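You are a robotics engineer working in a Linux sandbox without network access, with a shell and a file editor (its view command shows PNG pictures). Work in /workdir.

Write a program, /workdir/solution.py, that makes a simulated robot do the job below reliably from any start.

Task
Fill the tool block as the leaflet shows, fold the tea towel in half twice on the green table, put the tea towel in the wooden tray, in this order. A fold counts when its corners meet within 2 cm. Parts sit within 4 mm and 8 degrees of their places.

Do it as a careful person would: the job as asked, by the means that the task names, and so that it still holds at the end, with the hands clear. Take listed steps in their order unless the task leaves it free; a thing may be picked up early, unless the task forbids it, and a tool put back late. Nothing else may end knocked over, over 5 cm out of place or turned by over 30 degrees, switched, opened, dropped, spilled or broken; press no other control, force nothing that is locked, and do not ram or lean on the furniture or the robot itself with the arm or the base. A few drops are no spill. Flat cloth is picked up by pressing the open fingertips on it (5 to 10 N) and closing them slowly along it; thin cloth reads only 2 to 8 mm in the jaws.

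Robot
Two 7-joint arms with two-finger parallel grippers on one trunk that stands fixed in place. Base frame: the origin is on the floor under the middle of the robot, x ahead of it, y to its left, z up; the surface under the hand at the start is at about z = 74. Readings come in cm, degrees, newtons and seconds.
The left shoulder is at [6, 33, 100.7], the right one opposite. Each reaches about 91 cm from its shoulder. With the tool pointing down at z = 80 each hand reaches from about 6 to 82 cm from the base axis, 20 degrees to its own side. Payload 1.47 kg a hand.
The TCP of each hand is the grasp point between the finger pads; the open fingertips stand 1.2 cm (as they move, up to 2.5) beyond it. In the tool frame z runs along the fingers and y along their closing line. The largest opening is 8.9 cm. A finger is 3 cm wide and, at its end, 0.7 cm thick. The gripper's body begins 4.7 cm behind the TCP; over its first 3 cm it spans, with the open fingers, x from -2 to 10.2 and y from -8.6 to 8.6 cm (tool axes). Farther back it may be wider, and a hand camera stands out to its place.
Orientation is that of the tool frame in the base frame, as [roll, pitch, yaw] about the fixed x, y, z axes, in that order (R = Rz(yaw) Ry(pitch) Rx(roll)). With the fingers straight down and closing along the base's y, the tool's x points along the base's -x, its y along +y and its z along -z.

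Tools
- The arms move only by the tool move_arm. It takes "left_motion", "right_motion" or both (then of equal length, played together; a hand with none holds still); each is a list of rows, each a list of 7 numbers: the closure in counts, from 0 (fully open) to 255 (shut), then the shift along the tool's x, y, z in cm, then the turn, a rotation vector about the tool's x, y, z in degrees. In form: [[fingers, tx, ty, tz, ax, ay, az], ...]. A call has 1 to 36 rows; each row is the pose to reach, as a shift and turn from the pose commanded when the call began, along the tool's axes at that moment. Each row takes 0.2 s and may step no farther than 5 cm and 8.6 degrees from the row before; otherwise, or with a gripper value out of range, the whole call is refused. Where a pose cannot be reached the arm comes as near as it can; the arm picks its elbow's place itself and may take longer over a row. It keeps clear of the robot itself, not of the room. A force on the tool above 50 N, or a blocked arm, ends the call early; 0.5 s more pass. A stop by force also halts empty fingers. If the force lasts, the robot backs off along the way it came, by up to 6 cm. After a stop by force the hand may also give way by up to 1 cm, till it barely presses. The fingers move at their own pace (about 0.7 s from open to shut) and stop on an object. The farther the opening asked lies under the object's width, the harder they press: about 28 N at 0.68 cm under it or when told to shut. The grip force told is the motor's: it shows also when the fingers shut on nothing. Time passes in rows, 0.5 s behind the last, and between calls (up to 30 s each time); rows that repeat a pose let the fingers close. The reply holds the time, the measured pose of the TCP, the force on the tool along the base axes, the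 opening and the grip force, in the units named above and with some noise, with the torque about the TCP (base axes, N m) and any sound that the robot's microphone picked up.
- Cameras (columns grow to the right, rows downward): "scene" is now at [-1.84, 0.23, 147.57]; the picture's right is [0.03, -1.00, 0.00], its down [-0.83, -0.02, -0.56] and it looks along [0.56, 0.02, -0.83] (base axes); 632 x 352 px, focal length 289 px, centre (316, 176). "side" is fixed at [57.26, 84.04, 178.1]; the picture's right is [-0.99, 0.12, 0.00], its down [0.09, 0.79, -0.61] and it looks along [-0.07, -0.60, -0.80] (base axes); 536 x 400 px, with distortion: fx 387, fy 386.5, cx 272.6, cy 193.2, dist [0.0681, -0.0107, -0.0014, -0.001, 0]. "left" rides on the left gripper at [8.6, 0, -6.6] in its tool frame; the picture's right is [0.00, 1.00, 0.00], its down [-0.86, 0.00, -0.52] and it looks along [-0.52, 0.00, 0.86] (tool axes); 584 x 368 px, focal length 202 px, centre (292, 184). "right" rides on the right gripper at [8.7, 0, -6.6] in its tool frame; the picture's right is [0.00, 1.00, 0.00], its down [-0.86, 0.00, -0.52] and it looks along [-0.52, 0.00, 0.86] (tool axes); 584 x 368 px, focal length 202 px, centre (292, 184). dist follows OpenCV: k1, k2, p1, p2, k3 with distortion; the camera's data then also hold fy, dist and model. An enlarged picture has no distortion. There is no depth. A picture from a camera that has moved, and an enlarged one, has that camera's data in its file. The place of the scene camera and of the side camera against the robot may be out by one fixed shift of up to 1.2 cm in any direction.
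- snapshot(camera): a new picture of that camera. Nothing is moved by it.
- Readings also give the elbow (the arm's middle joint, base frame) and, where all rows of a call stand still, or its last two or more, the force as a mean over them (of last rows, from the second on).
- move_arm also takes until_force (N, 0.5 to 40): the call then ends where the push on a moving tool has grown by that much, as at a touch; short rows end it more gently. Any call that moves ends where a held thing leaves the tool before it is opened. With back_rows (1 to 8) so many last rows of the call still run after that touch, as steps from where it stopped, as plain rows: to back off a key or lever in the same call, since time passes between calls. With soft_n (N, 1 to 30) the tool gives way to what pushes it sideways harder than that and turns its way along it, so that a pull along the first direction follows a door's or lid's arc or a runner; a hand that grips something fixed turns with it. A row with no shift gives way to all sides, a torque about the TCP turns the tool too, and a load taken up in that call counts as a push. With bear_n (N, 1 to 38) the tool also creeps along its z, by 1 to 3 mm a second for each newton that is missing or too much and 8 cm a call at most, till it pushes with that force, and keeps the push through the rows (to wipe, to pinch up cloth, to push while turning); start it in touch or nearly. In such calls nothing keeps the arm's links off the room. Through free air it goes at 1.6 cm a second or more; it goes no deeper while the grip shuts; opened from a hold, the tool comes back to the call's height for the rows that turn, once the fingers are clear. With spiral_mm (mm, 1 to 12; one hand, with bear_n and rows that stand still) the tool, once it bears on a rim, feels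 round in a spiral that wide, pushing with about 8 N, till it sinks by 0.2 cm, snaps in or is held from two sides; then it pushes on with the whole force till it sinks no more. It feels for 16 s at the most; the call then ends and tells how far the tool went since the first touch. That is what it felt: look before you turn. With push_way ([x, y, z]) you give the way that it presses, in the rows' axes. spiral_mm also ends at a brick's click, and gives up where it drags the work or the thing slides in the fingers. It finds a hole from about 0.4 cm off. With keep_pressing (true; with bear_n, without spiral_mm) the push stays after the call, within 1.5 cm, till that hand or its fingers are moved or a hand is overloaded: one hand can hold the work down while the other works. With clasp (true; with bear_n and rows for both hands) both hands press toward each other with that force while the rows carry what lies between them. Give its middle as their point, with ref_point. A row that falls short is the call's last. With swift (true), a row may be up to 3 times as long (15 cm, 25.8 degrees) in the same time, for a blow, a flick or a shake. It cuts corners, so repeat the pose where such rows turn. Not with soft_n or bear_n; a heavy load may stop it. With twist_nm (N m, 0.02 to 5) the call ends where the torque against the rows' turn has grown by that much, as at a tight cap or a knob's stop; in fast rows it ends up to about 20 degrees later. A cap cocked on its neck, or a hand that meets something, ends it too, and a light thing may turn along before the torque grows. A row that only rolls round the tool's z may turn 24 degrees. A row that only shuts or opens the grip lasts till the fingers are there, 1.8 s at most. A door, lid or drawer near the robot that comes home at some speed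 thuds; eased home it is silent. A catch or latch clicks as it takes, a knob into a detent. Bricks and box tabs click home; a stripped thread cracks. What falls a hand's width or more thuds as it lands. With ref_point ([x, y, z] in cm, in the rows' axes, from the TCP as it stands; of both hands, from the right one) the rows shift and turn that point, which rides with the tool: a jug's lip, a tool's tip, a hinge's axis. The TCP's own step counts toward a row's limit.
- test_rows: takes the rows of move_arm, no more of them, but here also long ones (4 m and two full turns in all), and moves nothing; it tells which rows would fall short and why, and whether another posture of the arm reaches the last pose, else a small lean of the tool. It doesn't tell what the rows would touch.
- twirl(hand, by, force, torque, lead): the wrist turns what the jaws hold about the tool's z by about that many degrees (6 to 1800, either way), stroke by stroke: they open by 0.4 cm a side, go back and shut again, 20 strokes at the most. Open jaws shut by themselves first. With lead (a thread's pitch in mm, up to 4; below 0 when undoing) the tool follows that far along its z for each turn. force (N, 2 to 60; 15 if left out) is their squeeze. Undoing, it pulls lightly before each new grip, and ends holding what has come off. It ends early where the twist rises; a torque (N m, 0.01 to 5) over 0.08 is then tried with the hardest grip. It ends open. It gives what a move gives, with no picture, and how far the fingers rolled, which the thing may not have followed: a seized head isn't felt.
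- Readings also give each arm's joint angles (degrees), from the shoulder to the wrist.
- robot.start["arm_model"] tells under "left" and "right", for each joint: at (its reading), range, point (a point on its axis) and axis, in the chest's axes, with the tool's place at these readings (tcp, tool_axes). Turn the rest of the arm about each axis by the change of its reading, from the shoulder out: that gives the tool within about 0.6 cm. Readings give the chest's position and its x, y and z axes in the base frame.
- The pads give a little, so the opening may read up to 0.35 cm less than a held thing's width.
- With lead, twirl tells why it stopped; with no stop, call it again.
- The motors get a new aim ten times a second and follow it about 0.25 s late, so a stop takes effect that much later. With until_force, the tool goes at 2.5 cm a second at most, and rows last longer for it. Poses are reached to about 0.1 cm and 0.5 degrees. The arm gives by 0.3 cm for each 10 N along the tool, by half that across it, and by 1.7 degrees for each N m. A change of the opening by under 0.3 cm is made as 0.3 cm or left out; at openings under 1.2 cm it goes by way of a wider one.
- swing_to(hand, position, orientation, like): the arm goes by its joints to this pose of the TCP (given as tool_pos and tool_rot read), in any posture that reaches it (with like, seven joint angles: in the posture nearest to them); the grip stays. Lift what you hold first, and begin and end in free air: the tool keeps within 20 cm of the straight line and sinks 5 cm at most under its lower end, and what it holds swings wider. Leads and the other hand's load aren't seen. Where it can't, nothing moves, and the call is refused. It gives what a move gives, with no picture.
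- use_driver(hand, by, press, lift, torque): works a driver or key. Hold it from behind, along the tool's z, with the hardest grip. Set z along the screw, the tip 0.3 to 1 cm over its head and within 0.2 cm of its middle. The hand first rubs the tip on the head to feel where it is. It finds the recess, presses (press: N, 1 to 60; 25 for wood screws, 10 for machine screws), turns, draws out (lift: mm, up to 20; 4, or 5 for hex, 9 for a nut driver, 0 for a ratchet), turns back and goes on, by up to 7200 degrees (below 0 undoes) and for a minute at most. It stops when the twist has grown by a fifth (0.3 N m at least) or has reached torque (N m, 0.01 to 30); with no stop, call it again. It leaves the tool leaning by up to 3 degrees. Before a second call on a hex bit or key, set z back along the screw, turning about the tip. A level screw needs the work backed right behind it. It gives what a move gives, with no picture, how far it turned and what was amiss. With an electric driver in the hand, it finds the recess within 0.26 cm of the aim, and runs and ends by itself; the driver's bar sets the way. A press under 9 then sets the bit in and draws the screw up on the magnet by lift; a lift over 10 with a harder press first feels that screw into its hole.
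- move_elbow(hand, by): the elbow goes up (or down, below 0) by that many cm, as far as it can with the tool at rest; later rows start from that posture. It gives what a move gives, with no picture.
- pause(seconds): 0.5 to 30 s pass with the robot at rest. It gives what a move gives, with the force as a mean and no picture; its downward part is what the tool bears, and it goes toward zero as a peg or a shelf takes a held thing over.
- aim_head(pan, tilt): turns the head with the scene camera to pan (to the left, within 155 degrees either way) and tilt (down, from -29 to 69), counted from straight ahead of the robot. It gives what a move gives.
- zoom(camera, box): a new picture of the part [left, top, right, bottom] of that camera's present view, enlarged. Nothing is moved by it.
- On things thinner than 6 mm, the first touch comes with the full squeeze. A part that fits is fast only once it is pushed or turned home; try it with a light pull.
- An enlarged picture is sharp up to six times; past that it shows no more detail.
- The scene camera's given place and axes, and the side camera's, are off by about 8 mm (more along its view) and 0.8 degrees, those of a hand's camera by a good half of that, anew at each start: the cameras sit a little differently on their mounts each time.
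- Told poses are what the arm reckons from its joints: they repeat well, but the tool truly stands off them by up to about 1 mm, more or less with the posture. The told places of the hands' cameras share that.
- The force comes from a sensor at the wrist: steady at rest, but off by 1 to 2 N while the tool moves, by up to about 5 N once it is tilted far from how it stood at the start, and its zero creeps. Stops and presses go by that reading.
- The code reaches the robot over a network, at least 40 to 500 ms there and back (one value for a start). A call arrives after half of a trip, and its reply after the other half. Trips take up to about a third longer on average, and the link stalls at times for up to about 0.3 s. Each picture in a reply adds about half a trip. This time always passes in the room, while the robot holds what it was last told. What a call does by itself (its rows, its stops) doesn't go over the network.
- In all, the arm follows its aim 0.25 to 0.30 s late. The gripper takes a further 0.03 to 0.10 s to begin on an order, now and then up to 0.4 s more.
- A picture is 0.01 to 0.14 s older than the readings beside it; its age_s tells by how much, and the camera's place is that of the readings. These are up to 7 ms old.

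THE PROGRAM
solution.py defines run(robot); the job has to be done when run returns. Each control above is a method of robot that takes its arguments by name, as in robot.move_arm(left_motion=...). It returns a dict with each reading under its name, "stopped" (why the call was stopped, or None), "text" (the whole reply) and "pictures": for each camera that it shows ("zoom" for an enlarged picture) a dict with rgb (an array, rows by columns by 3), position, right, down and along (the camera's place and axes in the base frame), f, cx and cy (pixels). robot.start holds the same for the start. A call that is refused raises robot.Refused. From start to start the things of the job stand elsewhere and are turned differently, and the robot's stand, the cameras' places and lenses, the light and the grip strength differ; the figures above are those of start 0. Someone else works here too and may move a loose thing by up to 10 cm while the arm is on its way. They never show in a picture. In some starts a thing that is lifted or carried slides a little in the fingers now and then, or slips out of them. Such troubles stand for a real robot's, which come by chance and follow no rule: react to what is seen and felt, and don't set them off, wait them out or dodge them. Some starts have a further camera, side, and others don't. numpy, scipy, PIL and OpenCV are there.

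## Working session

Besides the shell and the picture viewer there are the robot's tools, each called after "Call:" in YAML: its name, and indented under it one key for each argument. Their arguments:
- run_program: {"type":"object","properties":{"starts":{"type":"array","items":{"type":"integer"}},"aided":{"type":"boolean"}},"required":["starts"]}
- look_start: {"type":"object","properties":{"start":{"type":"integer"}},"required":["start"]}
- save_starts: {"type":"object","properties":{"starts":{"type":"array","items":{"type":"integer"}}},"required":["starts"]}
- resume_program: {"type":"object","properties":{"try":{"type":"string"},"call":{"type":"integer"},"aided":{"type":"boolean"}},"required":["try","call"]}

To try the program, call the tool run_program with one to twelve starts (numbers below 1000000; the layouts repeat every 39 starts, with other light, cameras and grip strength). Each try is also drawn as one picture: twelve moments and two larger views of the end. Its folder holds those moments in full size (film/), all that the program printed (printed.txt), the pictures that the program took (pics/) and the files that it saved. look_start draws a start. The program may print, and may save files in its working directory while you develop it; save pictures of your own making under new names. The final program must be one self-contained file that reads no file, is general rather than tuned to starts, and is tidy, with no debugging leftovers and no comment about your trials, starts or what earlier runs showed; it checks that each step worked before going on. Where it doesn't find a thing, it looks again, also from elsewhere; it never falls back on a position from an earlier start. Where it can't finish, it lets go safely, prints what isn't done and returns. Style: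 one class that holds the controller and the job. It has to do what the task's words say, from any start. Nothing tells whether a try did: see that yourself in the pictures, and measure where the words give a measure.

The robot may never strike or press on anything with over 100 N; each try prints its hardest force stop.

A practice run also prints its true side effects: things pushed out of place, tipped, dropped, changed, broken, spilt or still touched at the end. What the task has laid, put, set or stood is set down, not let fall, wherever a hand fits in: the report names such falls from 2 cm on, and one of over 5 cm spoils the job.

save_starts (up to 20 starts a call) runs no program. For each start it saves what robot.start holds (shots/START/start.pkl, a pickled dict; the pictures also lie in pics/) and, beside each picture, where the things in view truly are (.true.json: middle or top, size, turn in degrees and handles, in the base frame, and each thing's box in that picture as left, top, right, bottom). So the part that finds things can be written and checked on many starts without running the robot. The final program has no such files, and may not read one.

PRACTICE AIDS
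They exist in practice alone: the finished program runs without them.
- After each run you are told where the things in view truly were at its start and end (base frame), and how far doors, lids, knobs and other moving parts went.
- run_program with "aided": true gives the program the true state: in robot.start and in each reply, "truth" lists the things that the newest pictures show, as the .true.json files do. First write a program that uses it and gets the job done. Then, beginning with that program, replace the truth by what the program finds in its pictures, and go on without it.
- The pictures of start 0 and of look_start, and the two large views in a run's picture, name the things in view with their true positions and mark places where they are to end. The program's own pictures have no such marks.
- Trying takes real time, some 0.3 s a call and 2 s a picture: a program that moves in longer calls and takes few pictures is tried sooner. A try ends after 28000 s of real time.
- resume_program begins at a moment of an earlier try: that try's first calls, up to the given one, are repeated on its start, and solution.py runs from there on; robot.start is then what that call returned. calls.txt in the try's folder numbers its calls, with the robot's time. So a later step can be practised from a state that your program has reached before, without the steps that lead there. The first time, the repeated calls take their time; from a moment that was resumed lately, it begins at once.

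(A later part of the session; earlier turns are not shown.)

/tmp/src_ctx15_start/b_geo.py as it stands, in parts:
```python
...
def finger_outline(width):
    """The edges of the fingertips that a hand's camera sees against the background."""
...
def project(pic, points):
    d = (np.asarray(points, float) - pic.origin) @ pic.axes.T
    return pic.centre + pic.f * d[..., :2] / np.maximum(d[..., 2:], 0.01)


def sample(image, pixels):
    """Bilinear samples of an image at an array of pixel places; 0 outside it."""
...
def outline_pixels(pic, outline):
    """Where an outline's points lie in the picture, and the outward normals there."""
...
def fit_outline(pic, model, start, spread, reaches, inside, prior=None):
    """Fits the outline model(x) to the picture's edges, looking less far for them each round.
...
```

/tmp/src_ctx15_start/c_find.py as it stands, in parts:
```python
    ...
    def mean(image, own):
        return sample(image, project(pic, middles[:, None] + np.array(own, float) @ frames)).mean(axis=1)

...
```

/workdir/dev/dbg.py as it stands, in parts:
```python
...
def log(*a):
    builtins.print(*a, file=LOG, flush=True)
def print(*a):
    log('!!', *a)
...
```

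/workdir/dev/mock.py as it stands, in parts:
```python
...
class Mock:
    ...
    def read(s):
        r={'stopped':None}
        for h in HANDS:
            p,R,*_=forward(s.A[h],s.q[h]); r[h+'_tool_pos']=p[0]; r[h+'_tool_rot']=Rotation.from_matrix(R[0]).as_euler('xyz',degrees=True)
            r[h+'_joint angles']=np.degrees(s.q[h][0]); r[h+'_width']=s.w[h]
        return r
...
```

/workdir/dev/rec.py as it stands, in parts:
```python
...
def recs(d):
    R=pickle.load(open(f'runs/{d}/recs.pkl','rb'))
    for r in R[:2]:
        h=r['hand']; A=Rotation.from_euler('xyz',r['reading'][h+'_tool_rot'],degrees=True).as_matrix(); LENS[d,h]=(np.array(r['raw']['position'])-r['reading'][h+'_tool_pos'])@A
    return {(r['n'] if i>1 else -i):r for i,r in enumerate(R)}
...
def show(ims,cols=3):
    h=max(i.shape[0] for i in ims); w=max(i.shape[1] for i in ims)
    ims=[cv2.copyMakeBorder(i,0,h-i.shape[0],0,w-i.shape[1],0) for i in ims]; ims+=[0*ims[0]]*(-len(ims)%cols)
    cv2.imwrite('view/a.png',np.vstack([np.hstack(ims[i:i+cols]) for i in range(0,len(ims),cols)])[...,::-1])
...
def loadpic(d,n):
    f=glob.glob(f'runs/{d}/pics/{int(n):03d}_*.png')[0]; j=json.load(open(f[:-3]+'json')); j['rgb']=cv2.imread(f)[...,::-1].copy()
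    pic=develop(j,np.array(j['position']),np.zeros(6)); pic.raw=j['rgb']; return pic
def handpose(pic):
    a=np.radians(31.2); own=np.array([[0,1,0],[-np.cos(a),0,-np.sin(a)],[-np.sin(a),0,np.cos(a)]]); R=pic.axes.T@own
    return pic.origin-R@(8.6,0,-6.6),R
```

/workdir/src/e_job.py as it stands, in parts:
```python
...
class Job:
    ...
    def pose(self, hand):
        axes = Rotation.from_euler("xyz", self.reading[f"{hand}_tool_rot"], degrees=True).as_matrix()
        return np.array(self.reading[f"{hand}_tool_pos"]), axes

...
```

```bash
cd /workdir; sed -n 321,748p src/e_job.py
```

```text
            return np.ones(points.shape[:-1], bool)
        pose = self.where("leaflet")
        hidden = silhouette(pic, place(pose, leaflet_points()), 0.5).astype(np.float32)
        pixels = project(pic, np.concatenate([points, np.full_like(points[..., :1], TABLE + 2)], axis=-1))
        return (sample(hidden, pixels) < 0.5) | ((points - pose[:2]) @ turn(Z, pose[2])[:2, 0] < -LEAFLET_SIZE[0] / 2)

    def open_table(self, points, margin=0.5, things=("block", "tray", "leaflet", "towel")):
        """Which points lie on the table, clear of these things."""
        points = np.asarray(points)
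        good = np.ones(points.shape[:-1], bool)
        for axis, name in enumerate(("near edge", "right edge")):
            if name in self.seen:
                half = TABLE_SIZE[axis] / 2
                good &= abs(points[..., axis] - self.where(name) - half) < half - margin + 2
        sizes = {"block": BLOCK_SIZE, "tray": TRAY_SIZE, "leaflet": LEAFLET_SIZE, "towel": TOWEL_SIZE}
        for name in self.seen.keys() & things:
            good &= ~within_footprint(self.where(name)[:3], sizes[name], points, margin)
        return good

    def note_edges(self, pic, doubt):
        """Notes the table's edges; green that begins well inside a known edge begins behind something."""
        for name, edge in zip(("near edge", "right edge"), find_table(pic)):
            if edge is not None and (name not in self.seen or edge < self.where(name) + self.seen[name].doubt):
                self.remember(name, edge, doubt)

    def note_furniture(self, pic, hand):
        self.note_edges(pic, 0.3)
        if "near edge" in self.seen:
            pose, score = find_leaflet(pic, self.where("near edge"))
            self.remember("leaflet", pose, 1.5 / max(score, 0.01) ** 3, score > 0.65)
        self.note_block(pic, hand)
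        self.note_tray(pic)
        self.remember("towel", *find_towel(pic, lambda points: self.before_leaflet(pic, points)
                                           & self.open_table(points, 0, ("block", "leaflet"))))

    def note_tray(self, pic):
        """Finds the tray where it was, or else where it has been moved to."""
        rough = search_tray(pic, self.where("block") if "block" in self.seen else None)
        pose, score = fit_tray(pic, self.where("tray"), 0) if "tray" in self.seen else (None, 0)
        moved = False
        if rough is not None or pose is not None:
            other, other_score = fit_tray(pic, pose, 12) if rough is None else fit_tray(pic, rough, 2)
            if other_score > max(1.3 * score + 0.06, 0.22):
                pose, score, moved = other, other_score, True
        if score > 0.22:
            self.remember("tray", pose, norm(place(pose, Z) - pic.origin) / score, moved)

    def loose_parts(self):
        return [colour for colour in KIND if colour not in self.seated
                and all(not load or load.colour != colour for load in self.load.values())]

    def is_credible(self, colour, foot):
        """Whether to believe a close view of a part; in the hand's shade the grey vials look alike."""
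        known = self.seen.keys() & VIALS.keys() - self.missing()
        here = {other for other in known if norm(self.where(other)[0] - foot) < 2.5}
        return COLOURS[colour][0] is not None or colour in here or not (here or colour in known)

    def note_parts(self, pic, expected=None):
        """Takes over what the picture shows of the loose parts; tells whether it found the expected one.

        Once a part has given trouble, it may also lie on the towel or, if it is a vial, on its side.
        """
        loose = self.loose_parts()
        strays = {colour for colour in loose if self.failures[colour]}

        def allowed(points):
            things = ["block", "tray", "leaflet"] + ([] if strays else ["towel"])
            return self.open_table(points, -0.3, things) & self.before_leaflet(pic, points)

        found = find_vials(pic, allowed, strays & VIALS.keys()) if VIALS.keys() & loose else {}
        found.update({colour: find_tool(pic, colour, allowed) for colour in TOOLS.keys() & loose})
        if expected:
            found = {colour: part for colour, part in found.items() if part and self.is_credible(colour, part[0])}
            found[expected] = found.get(expected) or find_again(pic, expected, *self.where(expected))
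        for colour in loose:
            if colour in self.seen and shows_bare_table(pic, colour, *self.where(colour)):
                if not found.get(colour):
                    self.lose(colour, self.where(colour)[0])
                del self.seen[colour]
            if found.get(colour):
                self.remember(colour, found[colour], max(norm(found[colour][0] - pic.origin), 25), colour == expected)
            elif colour in self.offered & self.missing():
                home = find_again(pic, colour, self.seat(colour), Z)
                if home and norm(home[0] - self.seat(colour)) < 0.5:
                    self.seated.add(colour)
        return bool(found.get(expected))

    def missing(self):
        wanted = ["near edge", "right edge", "leaflet", "block", "tray", "towel", *self.loose_parts()]
        return {name for name in wanted if name not in self.seen or self.seen[name].doubt == np.inf}

    def look_from(self, hand, x, y, height, yaw):
        """A picture from this viewpoint, or from as near it as the hand can get."""
        if abs(self.pose(OTHER[hand])[0][1] - y) < 36:
            self.park(OTHER[hand])
        self.rise(hand)
        spot, bodies = np.array([x, y, TABLE + height]), self.obstacles(hand)
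        inward = unit((np.array([35, 10 * self.arms[hand].side, 0]) - spot) * (X + Y))
        goals = ((spot + back * inward + back * Z / 2, hand_axes(yaw)) for back in range(0, 25, 4))
        goal = next((goal for goal in goals if hand_clearance([goal], 3.0, bodies, self.load[hand]) > 1.5
                     and self.can_follow(hand, [goal])), None)
        if goal is None:
            raise RuntimeError(f"the {hand} hand has no room there")
        self.set_opening(hand, 0.0)
        self.travel(hand, goal)
        return self.picture(hand)

    def survey(self, least=0):
        """Looks from one place after another, so many at the least, till what went missing is found."""
        for count in range(len(self.leads) + len(VIEWPOINTS)):
            if count >= least and self.missing() <= self.unfound:
                break
            if count == 6:
                self.failures.update(self.missing())
            hand, *view = self.leads.pop(0) if self.leads else next(self.viewpoints)
            try:
                pic = self.look_from(hand, *view)
            except self.troubles as trouble:
                print(f"Leaving out a viewpoint: {trouble}.")
                continue
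            self.note_furniture(pic, hand)
            self.note_parts(pic)
        self.leads, self.unfound = [], self.missing()

    # ------------------------------------------------------------------------- planning for parts

    def ways_to_hole(self, load):
        """Ways to seat the load: the hand's poses above the hole, at home, drawn back and off."""
        if not load.can_stand:
            return
        kind, row = KIND[load.colour], wrap(self.where("block")[2] - 90, 180)
        bodies = self.obstacles("left", [load.colour, "other arm"])
        for aside in (0, 180) if load.colour in FLAT_HEADS else (0, -10, 10, -20, 20, 180):
            home = pose_for(load, self.seat(load.colour), hand_axes(row + aside, load.lean))
            way = [shifted(home, (kind.hole_depth + 4.5) * Z), home, shifted(home, -6 * home[1][:, 2])]
            if (hand_clearance(way[:2], load.width, bodies) > 0.05
                    and hand_clearance(way[1:], load.width + kind.release, bodies) > -0.1):
                yield way + [(way[-1][0] - 4 * X + 3 * Z, hand_axes(row + aside, min(load.lean, 10)))]

    def free_spots(self, origin, bodies):
        """Roomy spots on the table within the left hand's easy reach, those near the origin first."""
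        spots = np.c_[GRID[::8, ::8].reshape(-1, 2), np.full(GRID[::8, ::8].size // 2, TABLE)]
        reach = np.linalg.norm((spots - self.arms["left"].points[0])[:, :2], axis=1)
        way = np.linalg.norm((spots - origin)[:, :2], axis=1)
        room = np.min([distance_to(body, spots + 2 * Z) for body in bodies], axis=0)
        good = self.open_table(spots, 3.5) & (room > 3.5) & (way > 4)
        good &= (reach > 28) & (reach < 69) & (spots[:, 1] > -10)
        return spots[good][np.argsort((way - 4 * np.minimum(room, 7))[good])][:60:3]

    def ways_aside(self, hand, load, origin):
        """Ways to set the load down where it is taken more easily; a vial upright, if this grasp allows it."""
        def upright(next_load):
            return [[]] if next_load.can_stand else []

        kind, bodies = KIND[load.colour], self.obstacles(hand, [load.colour, "other arm"])[1:]
        for spot in self.free_spots(origin, bodies):
            if kind is VIAL and load.can_stand:
                outward = heading(spot - self.arms[hand].points[0])
                choices = [(spot, Z, [hand_axes(outward + aside, load.lean) for aside in (0, -30, 30, -70, 70)])]
            else:
                turns = [turn(Z, yaw) for yaw in ((90,) if kind is TOOL else (90, 180, -120))]
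                choices = [(spot + kind.radius * Z - 0.4 * kind.length * t @ X, t @ X, [t @ load.level]) for t in turns]
            for foot, axis, turns in choices:
                onward = upright if kind is VIAL and not load.can_stand else self.ways_to_hole
                if (not self.open_table([foot, foot + kind.length * axis], 1.5).all()
                        or next(self.takings("left", load.colour, foot, axis, onward), None) is None):
                    continue
                for axes in turns:
                    home = pose_for(load, foot, axes)
                    way = [shifted(home, 3 * Z), home, shifted(home, kind.hover * Z)]
                    if hand_clearance(way, load.width + 1.5, bodies) > 0.6:
                        yield way

    def takings(self, hand, colour, foot, axis, ways):
        """Grasps of a part, roomiest first, each with the poses that go on through one of ways(load)."""
        bodies, shoulder = self.obstacles(hand, [colour, "other arm"])[1:], self.arms[hand].points[0]
        grasps, onward = [], {}
        for yaw, lean in grasp_angles(colour, axis, heading(foot - shoulder)):
            pose = grasp_pose(colour, foot, axis, yaw, lean)
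            if norm(pose[0] - 24.7 * pose[1][:, 2] - shoulder) < 72:
                grasps.append((yaw, lean, pose, load_of(colour, pose, foot, axis)))
        for spare, needed in ((1.9, 0.7), (1.3, 0.3), (0.8, 0.0)):
            for yaw, lean, pose, load in grasps:
                hover, hold = hover_pose(colour, pose), (lean, *load.axis.round(1))
                if onward.get(hold) == [] or hand_clearance([hover, pose], load.width + spare, bodies) < needed:
                    continue
                if hold not in onward:
                    onward[hold] = list(islice(ways(load), 3))
                for way in onward[hold]:
                    yield Record(hand=hand, colour=colour, yaw=yaw, lean=lean, opening=load.width + spare, load=load,
                                 poses=[hover, pose, shifted(pose, LIFT * Z)], way=way)

    def plan(self, colour, aside=False):
        """A way to take the part and seat it, or else to set it aside; after failures, another one."""
        foot, axis = self.where(colour)
        hands = sorted(HANDS, key=lambda hand: norm(foot - self.arms[hand].points[0]) - 12 * (hand == "left"))
        skip = 3 * (self.failures[colour] // 3 % 3)
        for hand in hands if aside else ["left"]:
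            if self.unreached[hand, colour] > 1:
                continue
            bodies = self.obstacles(hand, [colour, "other arm"])
            ways = partial(self.ways_aside, hand, origin=foot) if aside else self.ways_to_hole
            for plan in islice(self.takings(hand, colour, foot, axis, ways), skip, 60):
                if not self.can_follow(hand, plan.poses + plan.way, [colour]):
                    continue
                for route in islice(free_routes(plan.poses[-1], plan.way[0], plan.load.width, bodies, plan.load), 2):
                    if self.can_follow(hand, plan.poses + route + plan.way, [colour]):
                        plan.poses, plan.aside = plan.poses + route + plan.way, aside
                        return plan
        return None

    def next_plan(self):
        """The plan for the next part, or for one that stands in its way."""
        known = [colour for colour in self.loose_parts() if colour not in self.missing()]
        due = [colour for colour in known if colour in TOOLS or self.seated >= TOOLS.keys()]
        due.sort(key=lambda colour: (self.failures[colour] // 2, norm(self.where(colour)[0] - self.seat("yellow"))))
        near = [colour for colour in known if colour not in due
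                and any(norm(self.where(colour)[0] - self.where(other)[0]) < 12 for other in due)]
        for aside, colours in ((False, due), (True, due + near)):
            for colour in colours:
                plan = self.plan(colour, aside)
                if plan:
                    return plan
        self.unreached.clear()
        for colour in due:
            self.failures[colour] += 1
            self.lose(colour, self.where(colour)[0])
        raise RuntimeError("no part that is due can be taken" if due else "no part that is due is in sight")

    # -------------------------------------------------------------------------- filling the block

    def make_room(self, hand, poses):
        """Parks the other hand if it is anywhere near these poses."""
        other = self.pose(OTHER[hand])[0]
        if min(norm((pose[0] - other)[:2]) for pose in dense([self.pose(hand), *poses], 5, 180)) < 42:
            self.park(OTHER[hand])

    def rise(self, hand):
        """Lifts a hand that is down at the table straight up."""
        if self.pose(hand)[0][2] < TABLE + 5:
            self.move(hand, [shifted(self.pose(hand), 4 * Z)], 1.0, until_force=8)

    def pick(self, plan):
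        """Takes the part and lifts it; where it turns out to lie otherwise, it leaves it for a new plan."""
        hand, colour, kind = plan.hand, plan.colour, KIND[plan.colour]
        planned_axis = self.where(colour)[1]
        self.make_room(hand, plan.poses)
        self.rise(hand)
        self.set_opening(hand, min(plan.opening, self.opening[hand]))
        self.unreached[hand, colour] += 1
        self.travel(hand, plan.poses[0], plan.poses[1:])
        del self.unreached[hand, colour]
        self.set_opening(hand, plan.opening)
        if not self.note_parts(self.picture(hand), colour):
            if colour in self.seen:
                self.lose(colour, plan.poses[1][0])
            raise RuntimeError(f"the {NAMES[colour]} isn't where it was seen")
        foot, axis = self.where(colour)
        yaw = plan.yaw + (wrap(heading(axis) - heading(planned_axis)) if axis[2] < 0.7 else 0)
        grasp = grasp_pose(colour, foot, axis, yaw, plan.lean)
        hover = hover_pose(colour, grasp)
        if (norm(grasp[0] - plan.poses[1][0]) > 1.5 or axis @ planned_axis < 0.99
                or hand_clearance([hover, grasp], plan.opening, self.obstacles(hand, [colour])[1:]) < 0):
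            return
        self.go(hand, [hover])
        self.go(hand, [shifted(grasp, 0.6 * Z * (kind is TOOL))], 0.5, until_force=4)
        if kind is TOOL:
            self.move(hand, [shifted(grasp, -0.9 * Z)], 0.15, until_force=4)
            self.move(hand, [shifted(self.pose(hand), kind.gap * Z)])
        self.set_opening(hand, plan.load.width + 0.4)
        self.set_opening(hand, 0.0)
        if abs(self.width(hand) - plan.load.width) > 0.35:
            self.set_opening(hand, plan.opening)
            self.lose(colour, foot)
            raise RuntimeError(f"the fingers didn't close on the {NAMES[colour]}")
        del self.seen[colour]
        self.load[hand] = Record(**vars(load_of(colour, self.pose(hand), foot, axis)),
                                 gripped=self.width(hand), hangs=False, aside=plan.aside, tries=0)
        self.go(hand, [shifted(self.pose(hand), LIFT * Z)], 1.0)
        self.measure_load(self.picture(hand), hand)

    def measure_load(self, pic, hand):
        """Looks whether the part sits in the fingers as it was taken, and notes where it has slid to."""
        (position, axes), load = self.pose(hand), self.load[hand]
        foot, axis = position + axes @ load.foot, axes @ load.axis
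        clouds = [part_points(colour, self.seat(colour), Z) for colour in self.seated]
        pic = covered(pic, [c[(c - pic.origin) @ pic.axes[2] < (foot - pic.origin) @ pic.axes[2]] for c in clouds], 0.4)
        near, _, near_share = fit_part(pic, load.colour, foot, axis, axes, (0.15, 0.05, 0.15, 0.01), (0.15, 0.08))
        far, _, far_share = max((fit_part(pic, load.colour, foot - slide * axis, axis, axes, (0.4, 0.1, 0.5, 0.01))
                                 for slide in (0, 0.7, 1.3)), key=lambda fit: fit[2])
        if far_share > max(0.48, near_share + 0.2):
            load.foot = load.foot + (far - foot) @ axes
        elif near_share > 0.28 and norm(near - foot) < 0.35:
            load.foot = load.foot + (near - foot) @ axes * (0.8 if load.colour in TOOLS else 0.4)

    def watch_block(self, hand):
        before = self.where("block")
        self.note_block(self.picture(hand), hand)
        if np.ptp([place(pose, box_corners(BLOCK_SIZE)) for pose in (before, self.where("block"))], axis=0).max() > 1.2:
            raise RuntimeError("the block has been moved")

    def insert(self, hand, way):
        """Carries the load over its hole, aims it by sight, sets it in and lets go."""
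        load = self.load[hand]
        colour, kind = load.colour, KIND[load.colour]
        aside = heading(way[1][1] @ Y) - 90 - self.where("block")[2]
        self.make_room(hand, way)
        self.travel(hand, way[0], way[1:], partial(self.watch_block, hand))
        self.offered.add(colour)
        for look in range(4):
            pic = self.picture(hand)
            if not look:
                self.measure_load(pic, hand)
            if not self.note_block(pic, hand) and not look and self.failures[colour] < 4:
                self.lose("block", self.where("block")[:3])
                self.back_off(hand)
                raise RuntimeError("the block isn't in sight")
            home = pose_for(load, self.seat(colour), hand_axes(self.where("block")[2] + aside, load.lean))
            above = shifted(home, (kind.hole_depth + 0.7) * Z)
            miss = above[0] - self.pose(hand)[0]
            if norm(miss[:2]) > 2:
                return
            if self.move(hand, [shifted(above, max(-miss[2], 0) * Z), above], 1.0, until_force=5) or norm(miss) < 0.25:
                break
        if not self.set_in(hand, home):
            load.tries += 1
            self.move(hand, [shifted(above, 3 * Z)], 0.5, until_force=15)
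            raise RuntimeError(f"the {NAMES[colour]} didn't go into its hole")
        self.let_go(hand, load.width + kind.release)
        self.seated.add(colour)
        self.move(hand, [shifted(self.pose(hand), -6 * home[1][:, 2])], 1.5)

    def set_in(self, hand, home):
        """Lowers the load into its hole, feeling round for it on the rim; tells whether it got to the floor."""
        def height():
            return self.pose(hand)[0][2] - home[0][2]

        rim = KIND[self.load[hand].colour].hole_depth
        push = {"bear_n": 8, "push_way": (-Z @ self.pose(hand)[1]).tolist()}
        for _ in range(3):
            if not self.move(hand, [shifted(self.pose(hand), -(height() + 0.7) * Z)], 0.3, until_force=5):
                return False
            if height() < 0.6:
                return True
            before = height()
            self.send({hand: [self.pose(hand)] * 8}, **push)
            if height() > rim - 0.35:
                self.send({hand: [self.pose(hand)] * 3}, spiral_mm=6, **push)
            if height() > before - 0.15:
                break
        return height() < 0.9

    def let_go(self, hand, opening):
        self.load[hand] = None
        self.set_opening(hand, opening)

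    def set_aside(self, hand, way):
        self.make_room(hand, way)
        self.travel(hand, way[0], way[1:])
        self.measure_load(self.picture(hand), hand)
        self.set_down(hand, 4.5)

    def set_down(self, hand, depth):
        """Lowers the load till it touches, by so much at most, lets go and lifts the hand."""
        load = self.load[hand]
        self.move(hand, [shifted(self.pose(hand), -depth * Z)], 0.3, until_force=4)
        position, axes = self.pose(hand)
        self.let_go(hand, load.width + 1.5)
        self.remember(load.colour, (position + axes @ load.foot, axes @ load.axis), 40, True)
        self.go(hand, [shifted((position, axes), KIND[load.colour].hover * Z)], 1.5)

    def deliver(self, hand):
        """Seats the load; where that can't be done from this grasp, sets it down for another."""
        def feasible(ways):
            return next((way for way in islice(ways, 12) if self.can_follow(hand, way)), None)

        load, (position, axes) = self.load[hand], self.pose(hand)
        foot = position + axes @ load.foot
        if load.hangs and foot[2] < TABLE + 3:
            self.set_down(hand, 3.5)
            return
        way = None if load.aside or load.hangs or load.tries > 1 else feasible(self.ways_to_hole(load))
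        if way:
            self.insert(hand, way)
            return
        way = feasible(self.ways_aside(hand, load, foot))
        if way is None:
            load.tries = 0
            raise RuntimeError(f"there is no free spot for the {NAMES[load.colour]}")
        self.set_aside(hand, way)

    def block_is_full(self):
        """Looks over the block; a part that doesn't show in its hole but on the table is due again."""
        x, y, yaw = self.where("block")[:3]
        pic = self.look_from("left", x - 4, y, 27, wrap(yaw - 90, 180))
        self.note_block(pic, "left")
        doubtful = {colour for colour in KIND if not shows_part(pic, colour, self.seat(colour), Z)}
        self.seated -= doubtful
        self.note_parts(pic)
        self.seated |= doubtful - self.seen.keys()
        return not self.loose_parts()

    def fill_block(self):
        setbacks = 0
        for _ in range(150):
            hand, colour = next((hand for hand in HANDS if self.load[hand]), None), None
            try:
                if not hand or "block" in self.missing():
                    self.survey()
                if "block" in self.missing():
                    raise RuntimeError("the block isn't in sight")
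                if hand and self.load[hand]:
                    colour = self.load[hand].colour
                    self.deliver(hand)
                elif self.loose_parts():
                    plan = self.next_plan()
                    colour = plan.colour
                    self.pick(plan)
                elif self.block_is_full():
                    return
            except self.troubles as trouble:
                print(f"Trying again: {trouble}.")
                self.failures[colour] += 1
                self.unfound = set()
                setbacks += 1
                if setbacks > 24:
                    break
        raise RuntimeError("the tool block isn't filled")
```

```bash
cd /workdir; sed -n 749,1019p src/e_job.py; cat src/z_tail.py
```

```text
    # ------------------------------------------------------------------------------------ the towel

    def look_at_towel(self):
        """The corners of the towel, seen from above it; the tray is noted on the way."""
        self.park("left")
        for back, aside, height in ((4, 0, 27), (4, 0, 32), (8, -10, 35), (-2, 10, 35)):
            x, y = self.where("towel")[:2] + (-back, aside)
            pic = self.look_from("right", np.clip(x, 33, 58), np.clip(y, self.where("right edge") + 25, 15), height, 0)
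            self.note_tray(pic)

            def allowed(points):
                return self.open_table(points, 0, ("block", "leaflet")) & self.before_leaflet(pic, points)

            self.remember("towel", *find_towel(pic, allowed), moved=True)
            in_tray = within_footprint(self.where("tray"), TRAY_SIZE, self.where("towel"))
            corners = towel_corners(pic, allowed, 1.3 if in_tray else 0.3)
            if corners is not None:
                return corners
        raise RuntimeError("the towel isn't in sight")

    def check_towel(self, corners):
        if not towel_lies_at(self.picture("right"), corners, 1.5 + 0.3 * self.failures["towel"]):
            raise RuntimeError("the towel isn't where it was seen")

    def press_on(self, poses, force):
        """Presses the fingertips on the towel at these poses; gives how far they sank beyond them."""
        self.glide({hand: [shifted(pose, 0.6 * Z)] for hand, pose in poses.items()}, 2.0)
        self.send({hand: [self.pose(hand)] * 7 for hand in poses}, bear_n=force)
        sunk = {hand: self.pose(hand)[0] - pose[0] for hand, pose in poses.items()}
        if max(abs(shift[2]) for shift in sunk.values()) > 0.7:
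            raise RuntimeError("the fingertips don't rest on the towel")
        return sunk

    def pinch(self, edges, onward, corners):
        """Pinches all layers of the towel at an edge for each hand, in postures that can go onward."""
        downs = {hand: pinch_pose(edge, edge.opening) for hand, edge in edges.items()}
        for hand, down in downs.items():
            self.opening[hand] = edges[hand].opening
            self.travel(hand, shifted(down, 8 * Z), [down, *onward[hand]])
        self.check_towel(corners)
        sunk = self.press_on(downs, PINCH_PRESS)
        openings = np.r_[np.arange(edges["right"].opening - 0.4, 0, -0.4), 0, 0, 0]
        self.opening.update(dict.fromkeys(edges, openings))
        if self.send({hand: [shifted(pinch_pose(edge, opening), sunk[hand]) for opening in openings]
                      for hand, edge in edges.items()}, bear_n=PINCH_PRESS):
            self.send({hand: [self.pose(hand)] * 3 for hand in edges})
        if min(map(self.width, edges)) < 0.1:
            raise RuntimeError("the fingers took no cloth")

    def draw(self, ways, step=1.5):
        """Moves the pinched towel, which has to stay in the fingers."""
        stopped = self.glide(ways, step)
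        if stopped or min(map(self.width, ways)) < 0.1:
            raise RuntimeError(f"the towel didn't come along ({stopped or 'the fingers are empty'})")

    def release_cloth(self, hands, inward=None, drop=0.0, farthest=0.0):
        """Opens the fingers slowly, strokes the turned-up edge flat along inward, and lifts the hands."""
        self.opening.update(dict.fromkeys(hands, np.linspace(1.5, RELEASE, 5)))
        self.send({hand: [self.pose(hand)] * 5 for hand in hands})
        if inward is not None:
            bodies = self.obstacles("right", ["other arm"])[1:]
            for reach, tilt in STROKES:
                ways = {hand: stroke_way(self.pose(hand), inward, min(reach, farthest), drop, tilt) for hand in hands}
                if all(hand_clearance(way, RELEASE, bodies) > -0.3 for way in ways.values()):
                    break
            self.glide(ways, 0.7)
        self.lift_off(hands)

    def lift_off(self, hands):
        for _ in range(3):
            ways = {hand: [shifted(self.pose(hand), max(TABLE + 12 - self.pose(hand)[0][2], 1) * Z)] for hand in hands}
            if not self.glide(ways, 3.0):
                return

    def slide_towel(self, poses, corners):
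        """The right hand presses its open fingertips on the towel and slides it through these poses on the table."""
        self.opening["right"] = opening = FULL_OPENING - 0.5
        way = [tip_pose(place(pose, 0.2 * Z), hand_axes(pose[2] - 90), opening) for pose in poses]
        self.travel("right", shifted(way[0], 8 * Z), way)
        self.check_towel(corners)
        sunk = self.press_on({"right": way[0]}, 8)["right"]
        self.glide({"right": [shifted(pose, sunk) for pose in way[1:]]}, 1.2, bear_n=8)
        self.lift_off(["right"])

    def pull_for(self, corners):
        """How far the open towel is drawn away from the robot and the table's edge before it is folded."""
        near = corners[:, 0].min()
        return max(2.0, 30 - near, self.where("near edge") + 3.5 - near)

    def lack_of_room(self, corners, folds):
        """By how much the tray is in the way of the towel's right edge, once that is drawn off the table's edge."""
        near_right, far_right, _, near_left = corners
        leftward, pull = unit(near_left - near_right), 0 if folds else self.pull_for(corners)
        rim = outline_of(tray_corners(self.where("tray")), 0) - near_right
        along, gap = rim @ np.cross(leftward, Z), rim @ -leftward
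        return np.max(0.8 - gap, where=(along > 0) & (along < norm(far_right - near_right) + pull), initial=0)

    def draw_aside(self, corners, folds):
        """Slides the towel away from the tray by its left end."""
        near_right, _, far_left, near_left = corners
        leftward = unit(near_left - near_right)
        spots = [(near_left + far_left) / 2 + way * leftward for way in (-3, self.lack_of_room(corners, folds) - 2)]
        self.slide_towel([(*spot[:2], heading(leftward) - 90) for spot in spots], corners)

    def fold_lengthwise(self, corners):
        """Both hands draw the towel a little off the table's edge and lay its far edge on the near one."""
        near_right, far_right, far_left, near_left = corners
        leftward = unit(far_left + near_left - far_right - near_right)
        inward, half = np.cross(Z, leftward), TOWEL_SIZE / 2
        middle = (far_left + far_right) / 2 + inward * half[1]
        edges, ways, pull = {}, {}, self.pull_for(corners)
        for hand in ("right", "left"):
            side = self.arms[hand].side
            line = middle + side * leftward * (half[0] - INSET)
            edge = edges[hand] = cloth_edge(side, line - inward * half[1], inward, 0)
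            start = edge.spot - inward * (pull + 0.5)
            end = line + inward * (half[1] - edge.bite - pull + 0.95 - 0.15 * side) - (0.65 - 0.15 * side) * leftward
            ways[hand] = [tip_pose(start + 0.8 * Z, edge.axes), *fold_way(start, end, 10, 1.2, edge.axes)]
        self.pinch(edges, {hand: [*way, shifted(way[-1], 7 * inward)] for hand, way in ways.items()}, corners)
        self.draw({hand: way[:1] for hand, way in ways.items()}, 1.0)
        self.draw({hand: way[1:] for hand, way in ways.items()})
        self.release_cloth(HANDS, inward, 0.3, 7)
        self.remember("towel", np.r_[(middle + inward * (half[1] / 2 - pull))[:2], heading(leftward)], 1, True)

    def fold_across(self, corners):
        """The right hand lays the left end of the once folded towel on its right end."""
        near_right, _, _, near_left = corners
        inward = unit(near_right - near_left)
        away = np.cross(Z, inward)
        edge = cloth_edge(-1, near_left + INSET * away, inward, 1)
        end = near_right + (INSET - 0.1) * away - (edge.bite - 0.7) * inward
        way = fold_way(edge.spot - 0.5 * inward, end, 15, 2.0, edge.axes)
        stroked = stroke_way(way[-1], inward, 5.2, 0.5, 0)[-1]
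        self.pinch({"right": edge}, {"right": [*way, stroked, shifted(stroked, 8 * Z)]}, corners)
        self.draw({"right": way})
        self.release_cloth(["right"], inward, 0.5, 5.2)
        self.spine = heading(-inward)
        self.remember("towel", np.r_[(corners.mean(axis=0) + 10 * inward)[:2], heading(inward)], 1, True)

    def move_tray(self, change):
        """The right hand takes the tray by a long wall and slides it, changing its pose by so much."""
        def way(tray):
            poses = np.linspace(tray, tray + change, 9)
            return [tip_pose(place(pose, TRAY_GRIP), hand_axes(pose[2]), TRAY_WALL) for pose in poses]

        self.opening["right"] = opening = TRAY_WALL + 1.8
        tray = self.tray_pose()
        self.travel("right", shifted(way(tray)[0], 10 * Z), way(tray))
        self.note_tray(self.picture("right"))
        if norm(way(self.tray_pose())[0][0] - way(tray)[0][0]) > 2:
            raise RuntimeError("the tray isn't where it was seen")
        tray = self.tray_pose()
        grip, *onward = way(tray)
        self.go("right", [shifted(grip, 2.5 * Z)], 3.0)
        self.go("right", [grip], 0.5, until_force=8)
        self.set_opening("right", 0.0)
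        if abs(self.width("right") - TRAY_WALL) > 0.45:
            raise RuntimeError("the fingers missed the tray's wall")
        stopped = self.glide({"right": onward}, 1.0)
        position, axes = self.pose("right")
        spin = wrap(heading(-axes[:, 0]) - tray[2])
        reached = np.r_[(position - turn(Z, tray[2] + spin) @ TRAY_GRIP)[:2], tray[2] + spin]
        self.tray_moved += reached - tray
        self.remember("tray", reached, 100, True)
        self.set_opening("right", opening)
        self.lift_off(["right"])
        if stopped:
            raise RuntimeError(f"the tray didn't come along ({stopped})")

    def tray_pose(self):
        """The tray's pose, with its y toward the long wall that faces left or, once it is turned, the robot."""
        x, y, yaw = self.where("tray")
        return np.array([x, y, wrap(yaw - 45, 180) + 45])

    def bring_to_berth(self, corners, pose, berth):
        """Slides the folded towel from its pose to its berth, turning it where it has room for that."""
        beside = berth + 3.5 * Y
        clear = pose + Y * max(beside[1] - pose[1], 0)
        self.slide_towel([pose, clear, (clear + beside) / 2, beside, berth], corners)
        self.spine = berth[2]
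        self.remember("towel", berth, 1, True)

    def lay_in_tray(self, corners):
        """The next step toward the towel in the tray: the towel is drawn in by its second fold, which holds all
        layers together. For that it is slid to the tray's left, and the tray is turned endwise to it."""
        pose, length = folded_pose(corners, self.spine)
        self.spine, tray = pose[2], self.tray_pose()
        station = np.array([tray[0], max(tray[1], self.where("right edge") + 19), 90])
        berth = station + (0, BERTH, -180)
        if not within_footprint(tray, TRAY_SIZE, outline_of(corners, -1)).any():
            if not is_near(pose, berth, (2.0, 1.3, 7)):
                return self.bring_to_berth(corners, pose, berth)
            if not is_near(tray, station, (1, 1.5, 5)):
                return self.move_tray(station - tray)
        middle = place(pose, X * length / 2)
        middle[2] += TRAY_FLOOR * within_footprint(tray, TRAY_SIZE, middle)
        edge = cloth_edge(1, middle, turn(Z, pose[2]) @ -X, 2)
        self.pinch({"right": edge}, {"right": tray_way(edge, corners, tray)}, corners)
        self.draw({"right": tray_way(edge, corners, tray)[:2]})
        self.note_tray(self.picture("right"))
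        self.draw({"right": tray_way(edge, corners, self.tray_pose())[2:]})
        self.release_cloth(["right"])
        self.remember("towel", self.where("tray"), 1, True)

    def put_towel_away(self):
        """Folds the towel twice and lays it in the tray, choosing each step by how the towel lies."""
        for _ in range(20):
            try:
                corners, slack = self.look_at_towel(), 0.5 * self.failures["towel"]
                folds = folds_of(corners, 2.2 + slack)
                if within_footprint(self.where("tray"), TRAY_SIZE, corners, 1.0).all():
                    if is_near(self.tray_moved, 0, (1.5, 1.5, 5)):
                        return
                    self.move_tray(-self.tray_moved)
                elif folds is None:
                    raise RuntimeError("the towel lies askew")
                elif folds < 2 and self.lack_of_room(corners, folds) > 0.5 + slack:
                    self.draw_aside(corners, folds)
                else:
                    (self.fold_lengthwise, self.fold_across, self.lay_in_tray)[folds](corners)
            except self.troubles as trouble:
                print(f"Trying again: {trouble}.")
                self.failures["towel"] += 1
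                low = [hand for hand in HANDS if self.pose(hand)[0][2] < TABLE + 10]
                if low:
                    self.release_cloth(low)
        raise RuntimeError("the tea towel isn't folded and in the tray")

    # ------------------------------------------------------------------------------- the whole job

    def look_round(self):
        scene = self.robot.start["pictures"]["scene"]
        self.note_edges(develop(scene, np.array(scene["position"]), np.zeros(6)), 6)
        for hand in HANDS:
            self.calibrate(hand)
        pictures = {hand: self.picture(hand, self.robot.start["pictures"][hand]) for hand in HANDS}
        for hand, pic in pictures.items():
            self.note_furniture(pic, hand)
        for pic in pictures.values():
            self.note_parts(pic)
        self.survey(4)

    def put_loads_down(self):
        """Sets down what the hands still hold, on a free spot if there is a way to one."""
        for hand in HANDS:
            try:
                if self.load[hand]:
                    self.load[hand].aside = True
                    self.deliver(hand)
            except self.troubles as trouble:
                print(f"Setting it down where it is: {trouble}.")
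                if self.load[hand]:
                    self.set_down(hand, self.pose(hand)[0][2] - TABLE)

    def run(self):
        steps = [("looking over the table", self.look_round), ("filling the tool block", self.fill_block),
                 ("folding the tea towel and laying it in the tray", self.put_towel_away)]
        try:
            while steps:
                steps[0][1]()
                steps.pop(0)
            print("The job is done.")
        except self.troubles as trouble:
            print(f"Giving up: {trouble}. Not done: {'; '.join(name for name, _ in steps)}.")
            try:
                self.put_loads_down()
                for hand in HANDS:
                    self.park(hand)
            except self.troubles as last:
                print(f"The hands stay where they are: {last}.")


def run(robot):
    Job(robot).run()
```

```bash
cd /workdir; cat > dev/cal1.py <<'EOF'
exec(open('dev/rec.py').read())
d=sys.argv[1]
R=pickle.load(open(f'runs/{d}/recs.pkl','rb'))
ims=[]
for r in R[:2]:
    h=r['hand']; raw={**r['raw'],'rgb':cv2.imdecode(r['raw']['rgb'],1)}
    print(h, r['n'], r['mount'], raw['rgb'].shape, raw['f'])
import json
for n,h in ((2,'left'),(4,'right')):
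    pic=loadpic(d,n); pose=handpose(pic); print(pose[0], pic.f, pic.raw.shape)
EOF
python dev/cal1.py 108_start27389; cat runs/108_start27389/pics/004_zoom.json; grep -n "err" runs/108_start27389/log.txt | tail -30 | cut -c1-250
```

```text
left 4 [ 0.02  0.11  0.08 -0.   -0.05 -0.33] (368, 584, 3) 202.0
right 4 [-0.54  0.04 -0.55  0.01  0.05  1.2 ] (368, 584, 3) 202.0
[ 38.56  25.49 109.37] 337.0 (368, 584, 3)
[ 39.34 -54.99 110.6 ] 337.0 (368, 584, 3)
{"position": [30.76, -55.01, 117.22], "right": [-0.002, 1.0, 0.0003], "down": [0.8567, 0.0015, 0.516], "along": [0.516, 0.0012, -0.8567], "f": 337.0, "cx": 292.0, "cy": 90.6, "age_s": 0.072}72:[191 p46 t360]  load [-0.02 -0.01  0.03] err [-0.06 -0.01 -0.02] yaw -23.0 tilt 0
73:[193 p47 t363]  load [-0.02 -0.01  0.02] err [-0.06 -0.03 -0.02] yaw -20.0 tilt 0
76:[199 p48 t372]  hover err [-0.12 -0.05  0.  ] yaw -20.0 tilt 0
77:[205 p49 t381]  load [-0.02 -0.02  0.04] err [-0.08 -0.03  0.01] yaw -20.0 tilt 0
78:[209 p51 t390]  load [0. 0. 0.] err [-0.08 -0.05 -0.  ] yaw 18.0 tilt 0
81:[215 p52 t402]  seated err [-0.03 -0.06  0.  ] yaw 18.0 tilt 0 
83:[219 p53 t410]  hover err [-0.03 -0.05  0.  ] yaw -64.0 tilt 0
84:[225 p54 t419]  load [0.01 0.   0.04] err [ 0.   -0.01 -0.04] yaw -64.0 tilt 0
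85:[227 p55 t422]  load [ 0.01 -0.01  0.03] err [-0.03  0.02 -0.07] yaw -62.0 tilt 1
88:[233 p56 t433]  hover err [-0.14 -0.01  0.  ] yaw -62.0 tilt 0
89:[239 p57 t442]  load [-0.03 -0.01  0.05] err [-0.08  0.02 -0.06] yaw -62.0 tilt 0
91:[243 p59 t449]  load [0. 0. 0.] err [ 0.01 -0.05 -0.03] yaw -24.0 tilt 0
95:[251 p60 t462]  seated err [-0.07 -0.09  0.  ] yaw -23.0 tilt 0 
97:[254 p61 t467]  hover err [-0.03 -0.21  0.  ] yaw -141.0 tilt 0
98:[260 p62 t476]  load [ 0.05 -0.08 -0.1 ] err [-0.16 -0.02  0.08] yaw -141.0 tilt 0
99:[262 p63 t479]  load [ 0.04 -0.04 -0.07] err [-0.08 -0.18  0.17] yaw -128.0 tilt 0
103:[271 p64 t503]  hover err [-0.1  -0.03  0.  ] yaw -128.0 tilt 0
104:[277 p65 t512]  load [-0.03 -0.01  0.05] err [-0.06 -0.02 -0.02] yaw -128.0 tilt 0
106:[281 p67 t521]  load [0. 0. 0.] err [-0.08 -0.06 -0.04] yaw -122.0 tilt 0
110:[287 p68 t532]  seated err [-0.06 -0.06  0.  ] yaw -121.0 tilt 0 
113:[294 p70 t543] towel folds 0 sides [28.3 39.8 28.3 40.3] err [ 0.  -0.7  0.2  0.  -0.6 -0.4 -0.7 -0.7]
118:[311 p72 t593] towel folds 1 sides [14.  41.3 14.3 40.2] err [ 0.1 -0.6 -0.7 -0.7] miss [0.1 0.5 0.8] [-0.2 -0.3  0.3]
122:[323 p74 t620] towel folds 2 sides [14.5 21.8 14.3 21.3] miss [0.09 0.4  0.2 ] [ 0.58 -2.08  0.1 ] [ 0.54 -1.18  1.1 ] MAX 2.53 top 2.3 tray err [ 0.2 -0.9  0.8] off [ -2.  -26.4]
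125:[335 p76 t648] towel folds 2 sides [15.2 21.1 14.  21.5] miss [0.18 0.51 0.2 ] [ 0.59 -1.98  0.  ] [ 0.55 -1.08  1.  ] MAX 2.53 top 2.2 tray err [ 0.2 -1.1  0.8] off [ -9.8 -24.9]
129:[348 p78 t676] towel folds 2 sides [15.  21.1 14.  21.7] miss [0.18 0.51 0.2 ] [ 0.59 -1.98  0.  ] [ 0.55 -1.08  1.  ] MAX 2.53 top 2.2 tray err [ 0.2 -1.   1. ] off [-26.6   0.8]
134:[357 p80 t691] towel folds 2 sides [15.  21.1 14.  21.5] miss [0.18 0.51 0.2 ] [ 0.59 -1.98  0.  ] [ 0.55 -1.08  1.  ] MAX 2.53 top 2.2 tray err [ 0.1 -0.9  1. ] off [-26.9   0.7]
138:[368 p82 t710] towel folds 2 sides [14.8 21.6 14.3 21.1] miss [0.1 0.4 0.2] [ 0.88 -1.91  0.  ] [ 0.6  -0.21  1.3 ] MAX 2.44 top 2.0 tray err [ 0.1 -0.9  1. ] off [-24.    0.1]
142:[381 p84 t737] towel folds 2 sides [15.  21.3 14.3 21.3] miss [0.17 0.41 0.2 ] [ 0.85 -1.94  0.  ] [ 0.62 -0.25  1.2 ] MAX 2.46 top 2.1 tray err [ 0.3 -1.1  1. ] off [-28.   1.]
148:[396 p87 t770] towel folds 2 sides [14.1 21.6 13.8 20.3] miss [0.2 0.3 0.2] [ 1.26 -2.32  0.  ] [0.61 0.49 1.3 ] MAX 3.17 top 2.9 tray err [-0.3 -0.5  1. ] off [0.3 0.4]
151:[407 p89 t790] towel folds 2 sides [20.4 14.  20.5 14.2] miss [0.17 0.36 0.2 ] [ 1.27 -2.25  0.  ] [0.62 0.37 1.3 ] MAX 3.00 top 2.9 tray err [-0.2 -0.4 -0.2] off [0.2 0.5]
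```

View /workdir/runs/108_start27389/pics/004_zoom.png

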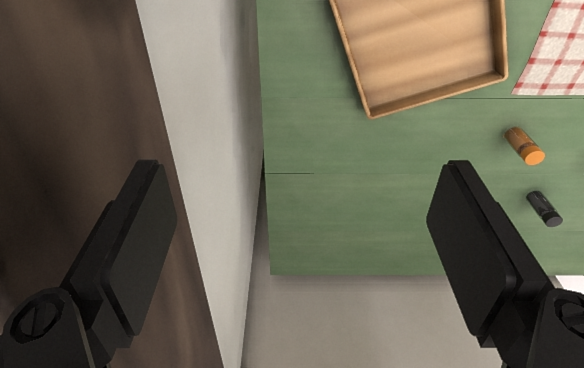

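```bash
cd /workdir; cat > dev/cal2.py <<'EOF'
exec(open('dev/rec.py').read())
import re,os
def fitm(pic,hand_pose,width):
    own = finger_outline(width)
    outline = own @ hand_pose[1].T
    outline[0] += hand_pose[0]
    dark = np.clip((-0.3 - pic.log.mean(axis=2)) / 0.2, 0, 1) * (pic.saturation < 0.22)
    def model(x):
        spin = pic.axes.T @ Rotation.from_rotvec(x[3:], degrees=True).as_matrix() @ pic.axes
        return (outline[0] - pic.origin - x[:3] @ pic.axes) @ spin.T + pic.origin, outline[1], outline[2]
    shifts = np.array(list(product(*[np.arange(-r, r, 0.12) for r in (1.1, 1.1, 1.7)])))
    pixels = project(pic, outline[0] - (shifts @ pic.axes)[:, None])
    step = outline_pixels(pic, outline)[1] * pic.f / 80
    score = (sample(dark, pixels - step) - sample(dark, pixels + step)).mean(axis=1)
    x, found = fit_outline(pic, model, np.r_[shifts[score.argmax()], 0, 0, 0], (0.3, 0.3, 0.5, 0.08, 0.08, 0.3),
                           (0.2, 0.1, 0.05), lambda p: sample(dark, p), np.zeros(6))
    px=project(pic,model(x)[0]); lev=pic.log.mean(axis=2)
    con=(sample(lev,px+step)-sample(lev,px-step)).reshape(2,-1)
    bg=sample(dark,px+step).reshape(2,-1)
    return x,score.max(),found.reshape(2,-1).mean(axis=1),np.median(con,axis=1),bg.mean(axis=1),px,found
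seen=set(); ims=[]
for d in sorted(glob.glob('runs/*_start*'),reverse=True):
    d=d[5:]; s=int(d.split('start')[1])
    if s in seen or not os.path.exists(f'runs/{d}/pics/002_zoom.png') or not os.path.exists(f'runs/{d}/pics/004_zoom.png'): continue
    if len(sys.argv)>1 and d not in sys.argv[1:]: continue
    seen.add(s)
    for n,h in ((2,'left'),(4,'right')):
        pic=loadpic(d,n); 
        a=np.radians(31.2); own=np.array([[0,1,0],[-np.cos(a),0,-np.sin(a)],[-np.sin(a),0,np.cos(a)]]); R=pic.axes.T@own
        pose=(pic.origin-R@((8.6 if h=='left' else 8.7),0,-6.6),R)
        x,sc,fo,con,bg,px,found=fitm(pic,pose,8.88)
        print(d,s%39,h,x,'score %.2f'%sc,fo,con,bg)
        if len(sys.argv)>1:
            im=cv2.resize((255*(pic.raw/255.)**0.5).astype(np.uint8),None,fx=2,fy=2,interpolation=cv2.INTER_CUBIC)
            for p,f in zip(px,found): cv2.circle(im,tuple(np.round((p+.5)*2).astype(int)),1,(0,255,0) if f else (255,0,0),-1)
            ims.append(im[250:])
if ims: show(ims,1)
EOF
python dev/cal2.py 108_start27389; timeout 550 python dev/cal2.py > /tmp/cal2.txt; wc -l /tmp/cal2.txt; python - <<'EOF'
import re
rows=[]
for l in open('/tmp/cal2.txt'):
    v=[float(x) for x in re.findall(r'-?\d+\.\d*',l.split(' ',3)[3])]
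    rows.append((v[6],l.strip()))
rows.sort()
for r in rows[:25]: print(r[1])
EOF
```

```text
108_start27389 11 left [-0.08  0.08  0.21 -0.01 -0.05 -0.36] score 1.00 [1. 1.] [0.85 1.31] [0. 0.]
108_start27389 11 right [-0.59  0.03 -0.61  0.01  0.05  1.13] score 0.68 [0.35 1.  ] [0.1  1.19] [0.62 0.  ]
206 /tmp/cal2.txt
049_start15650 11 right [-0.38 -0.15 -1.86  0.01  0.01  0.37] score 0.64 [0.42 0.94] [0.04 1.32] [0.57 0.03]
108_start27389 11 right [-0.59  0.03 -0.61  0.01  0.05  1.13] score 0.68 [0.35 1.  ] [0.1  1.19] [0.62 0.  ]
031_start7801 1 right [-0.09 -0.3  -0.38 -0.02  0.02  0.13] score 0.84 [0.68 1.  ] [0.5  1.51] [0.   0.01]
035_start11707 7 left [ 0.53 -0.35  0.65 -0.02 -0.04 -0.39] score 0.84 [1.   0.68] [0.92 1.41] [0.02 0.24]
035_start11731 31 right [ 0.33 -0.07 -0.38 -0.02 -0.01 -0.41] score 0.85 [0.71 1.  ] [0.54 1.58] [0. 0.]
066_start23433 33 left [ 0.12 -0.47  0.4  -0.03 -0.04 -0.3 ] score 0.86 [1.   0.97] [0.8  1.21] [0.   0.03]
097_start27350 11 right [-0.25 -0.35 -0.29 -0.02  0.07  0.44] score 0.86 [0.9 1. ] [0.66 1.07] [0.32 0.  ]
035_start11707 7 right [ 0.34  0.1   0.73  0.01 -0.02 -0.18] score 0.88 [0.81 1.  ] [0.53 1.26] [0.   0.05]
097_start27341 2 right [ 0.07 -0.14  0.24 -0.   -0.02 -0.11] score 0.88 [1.   0.87] [0.78 0.73] [0.   0.24]
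022_start3911 11 right [ 0.02 -0.15  0.23  0.    0.04 -0.02] score 0.89 [0.87 1.  ] [0.58 1.32] [0. 0.]
108_start27412 34 left [ 0.17  0.12 -0.15 -0.02 -0.02 -0.01] score 0.89 [0.87 1.  ] [0.59 1.17] [0.19 0.  ]
074_start27336 36 right [-0.56  0.12  0.78 -0.01  0.04 -0.33] score 0.90 [1. 1.] [0.42 1.09] [0.21 0.  ]
097_start27359 20 right [-0.25  0.21 -0.48  0.    0.01 -0.1 ] score 0.90 [0.9 1. ] [0.62 1.29] [0. 0.]
075_start27328 28 right [-0.12  0.64  0.42 -0.    0.01  0.  ] score 0.91 [0.87 1.  ] [0.56 1.11] [0. 0.]
097_start27339 0 right [-0.44 -0.22 -0.42  0.02  0.03  0.48] score 0.92 [1.   0.97] [0.55 0.95] [0.   0.04]
108_start27384 6 right [ 0.31 -0.17 -0.36 -0.01  0.02 -0.24] score 0.92 [1. 1.] [0.51 1.56] [0. 0.]
049_start15601 1 right [ 0.16 -0.19 -0.15 -0.02 -0.   -0.14] score 0.93 [1. 1.] [0.57 1.13] [0. 0.]
057_start19509 9 left [-0.29  0.02 -0.74  0.01 -0.04  0.33] score 0.93 [0.9 1. ] [0.52 1.24] [0.13 0.01]
057_start19509 9 right [-0.58 -0.17  0.88 -0.02  0.08 -0.27] score 0.93 [1. 1.] [0.55 1.12] [0. 0.]
071_start27316 16 right [ 0.08  0.09  0.77 -0.01 -0.03  0.22] score 0.93 [1.   0.84] [0.68 1.55] [0.   0.16]
071_start27318 18 left [-0.24 -0.21  0.44 -0.02  0.04  0.08] score 0.93 [0.9 1. ] [0.95 1.21] [0.12 0.  ]
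073_start27324 24 right [-0.54  0.19  0.61  0.01  0.08 -0.07] score 0.93 [1. 1.] [0.54 1.07] [0. 0.]
074_start27301 1 left [ 0.34  0.15  0.71 -0.02  0.02  0.65] score 0.93 [1. 1.] [0.77 1.2 ] [0.02 0.  ]
091_start27311 11 right [ 0.16 -0.68  0.11 -0.01  0.01  0.09] score 0.93 [1. 1.] [0.58 1.25] [0. 0.]
108_start27399 21 left [-0.27 -0.04 -0.04  0.01 -0.01  0.03] score 0.93 [0.94 1.  ] [0.35 1.27] [0.1 0. ]
```

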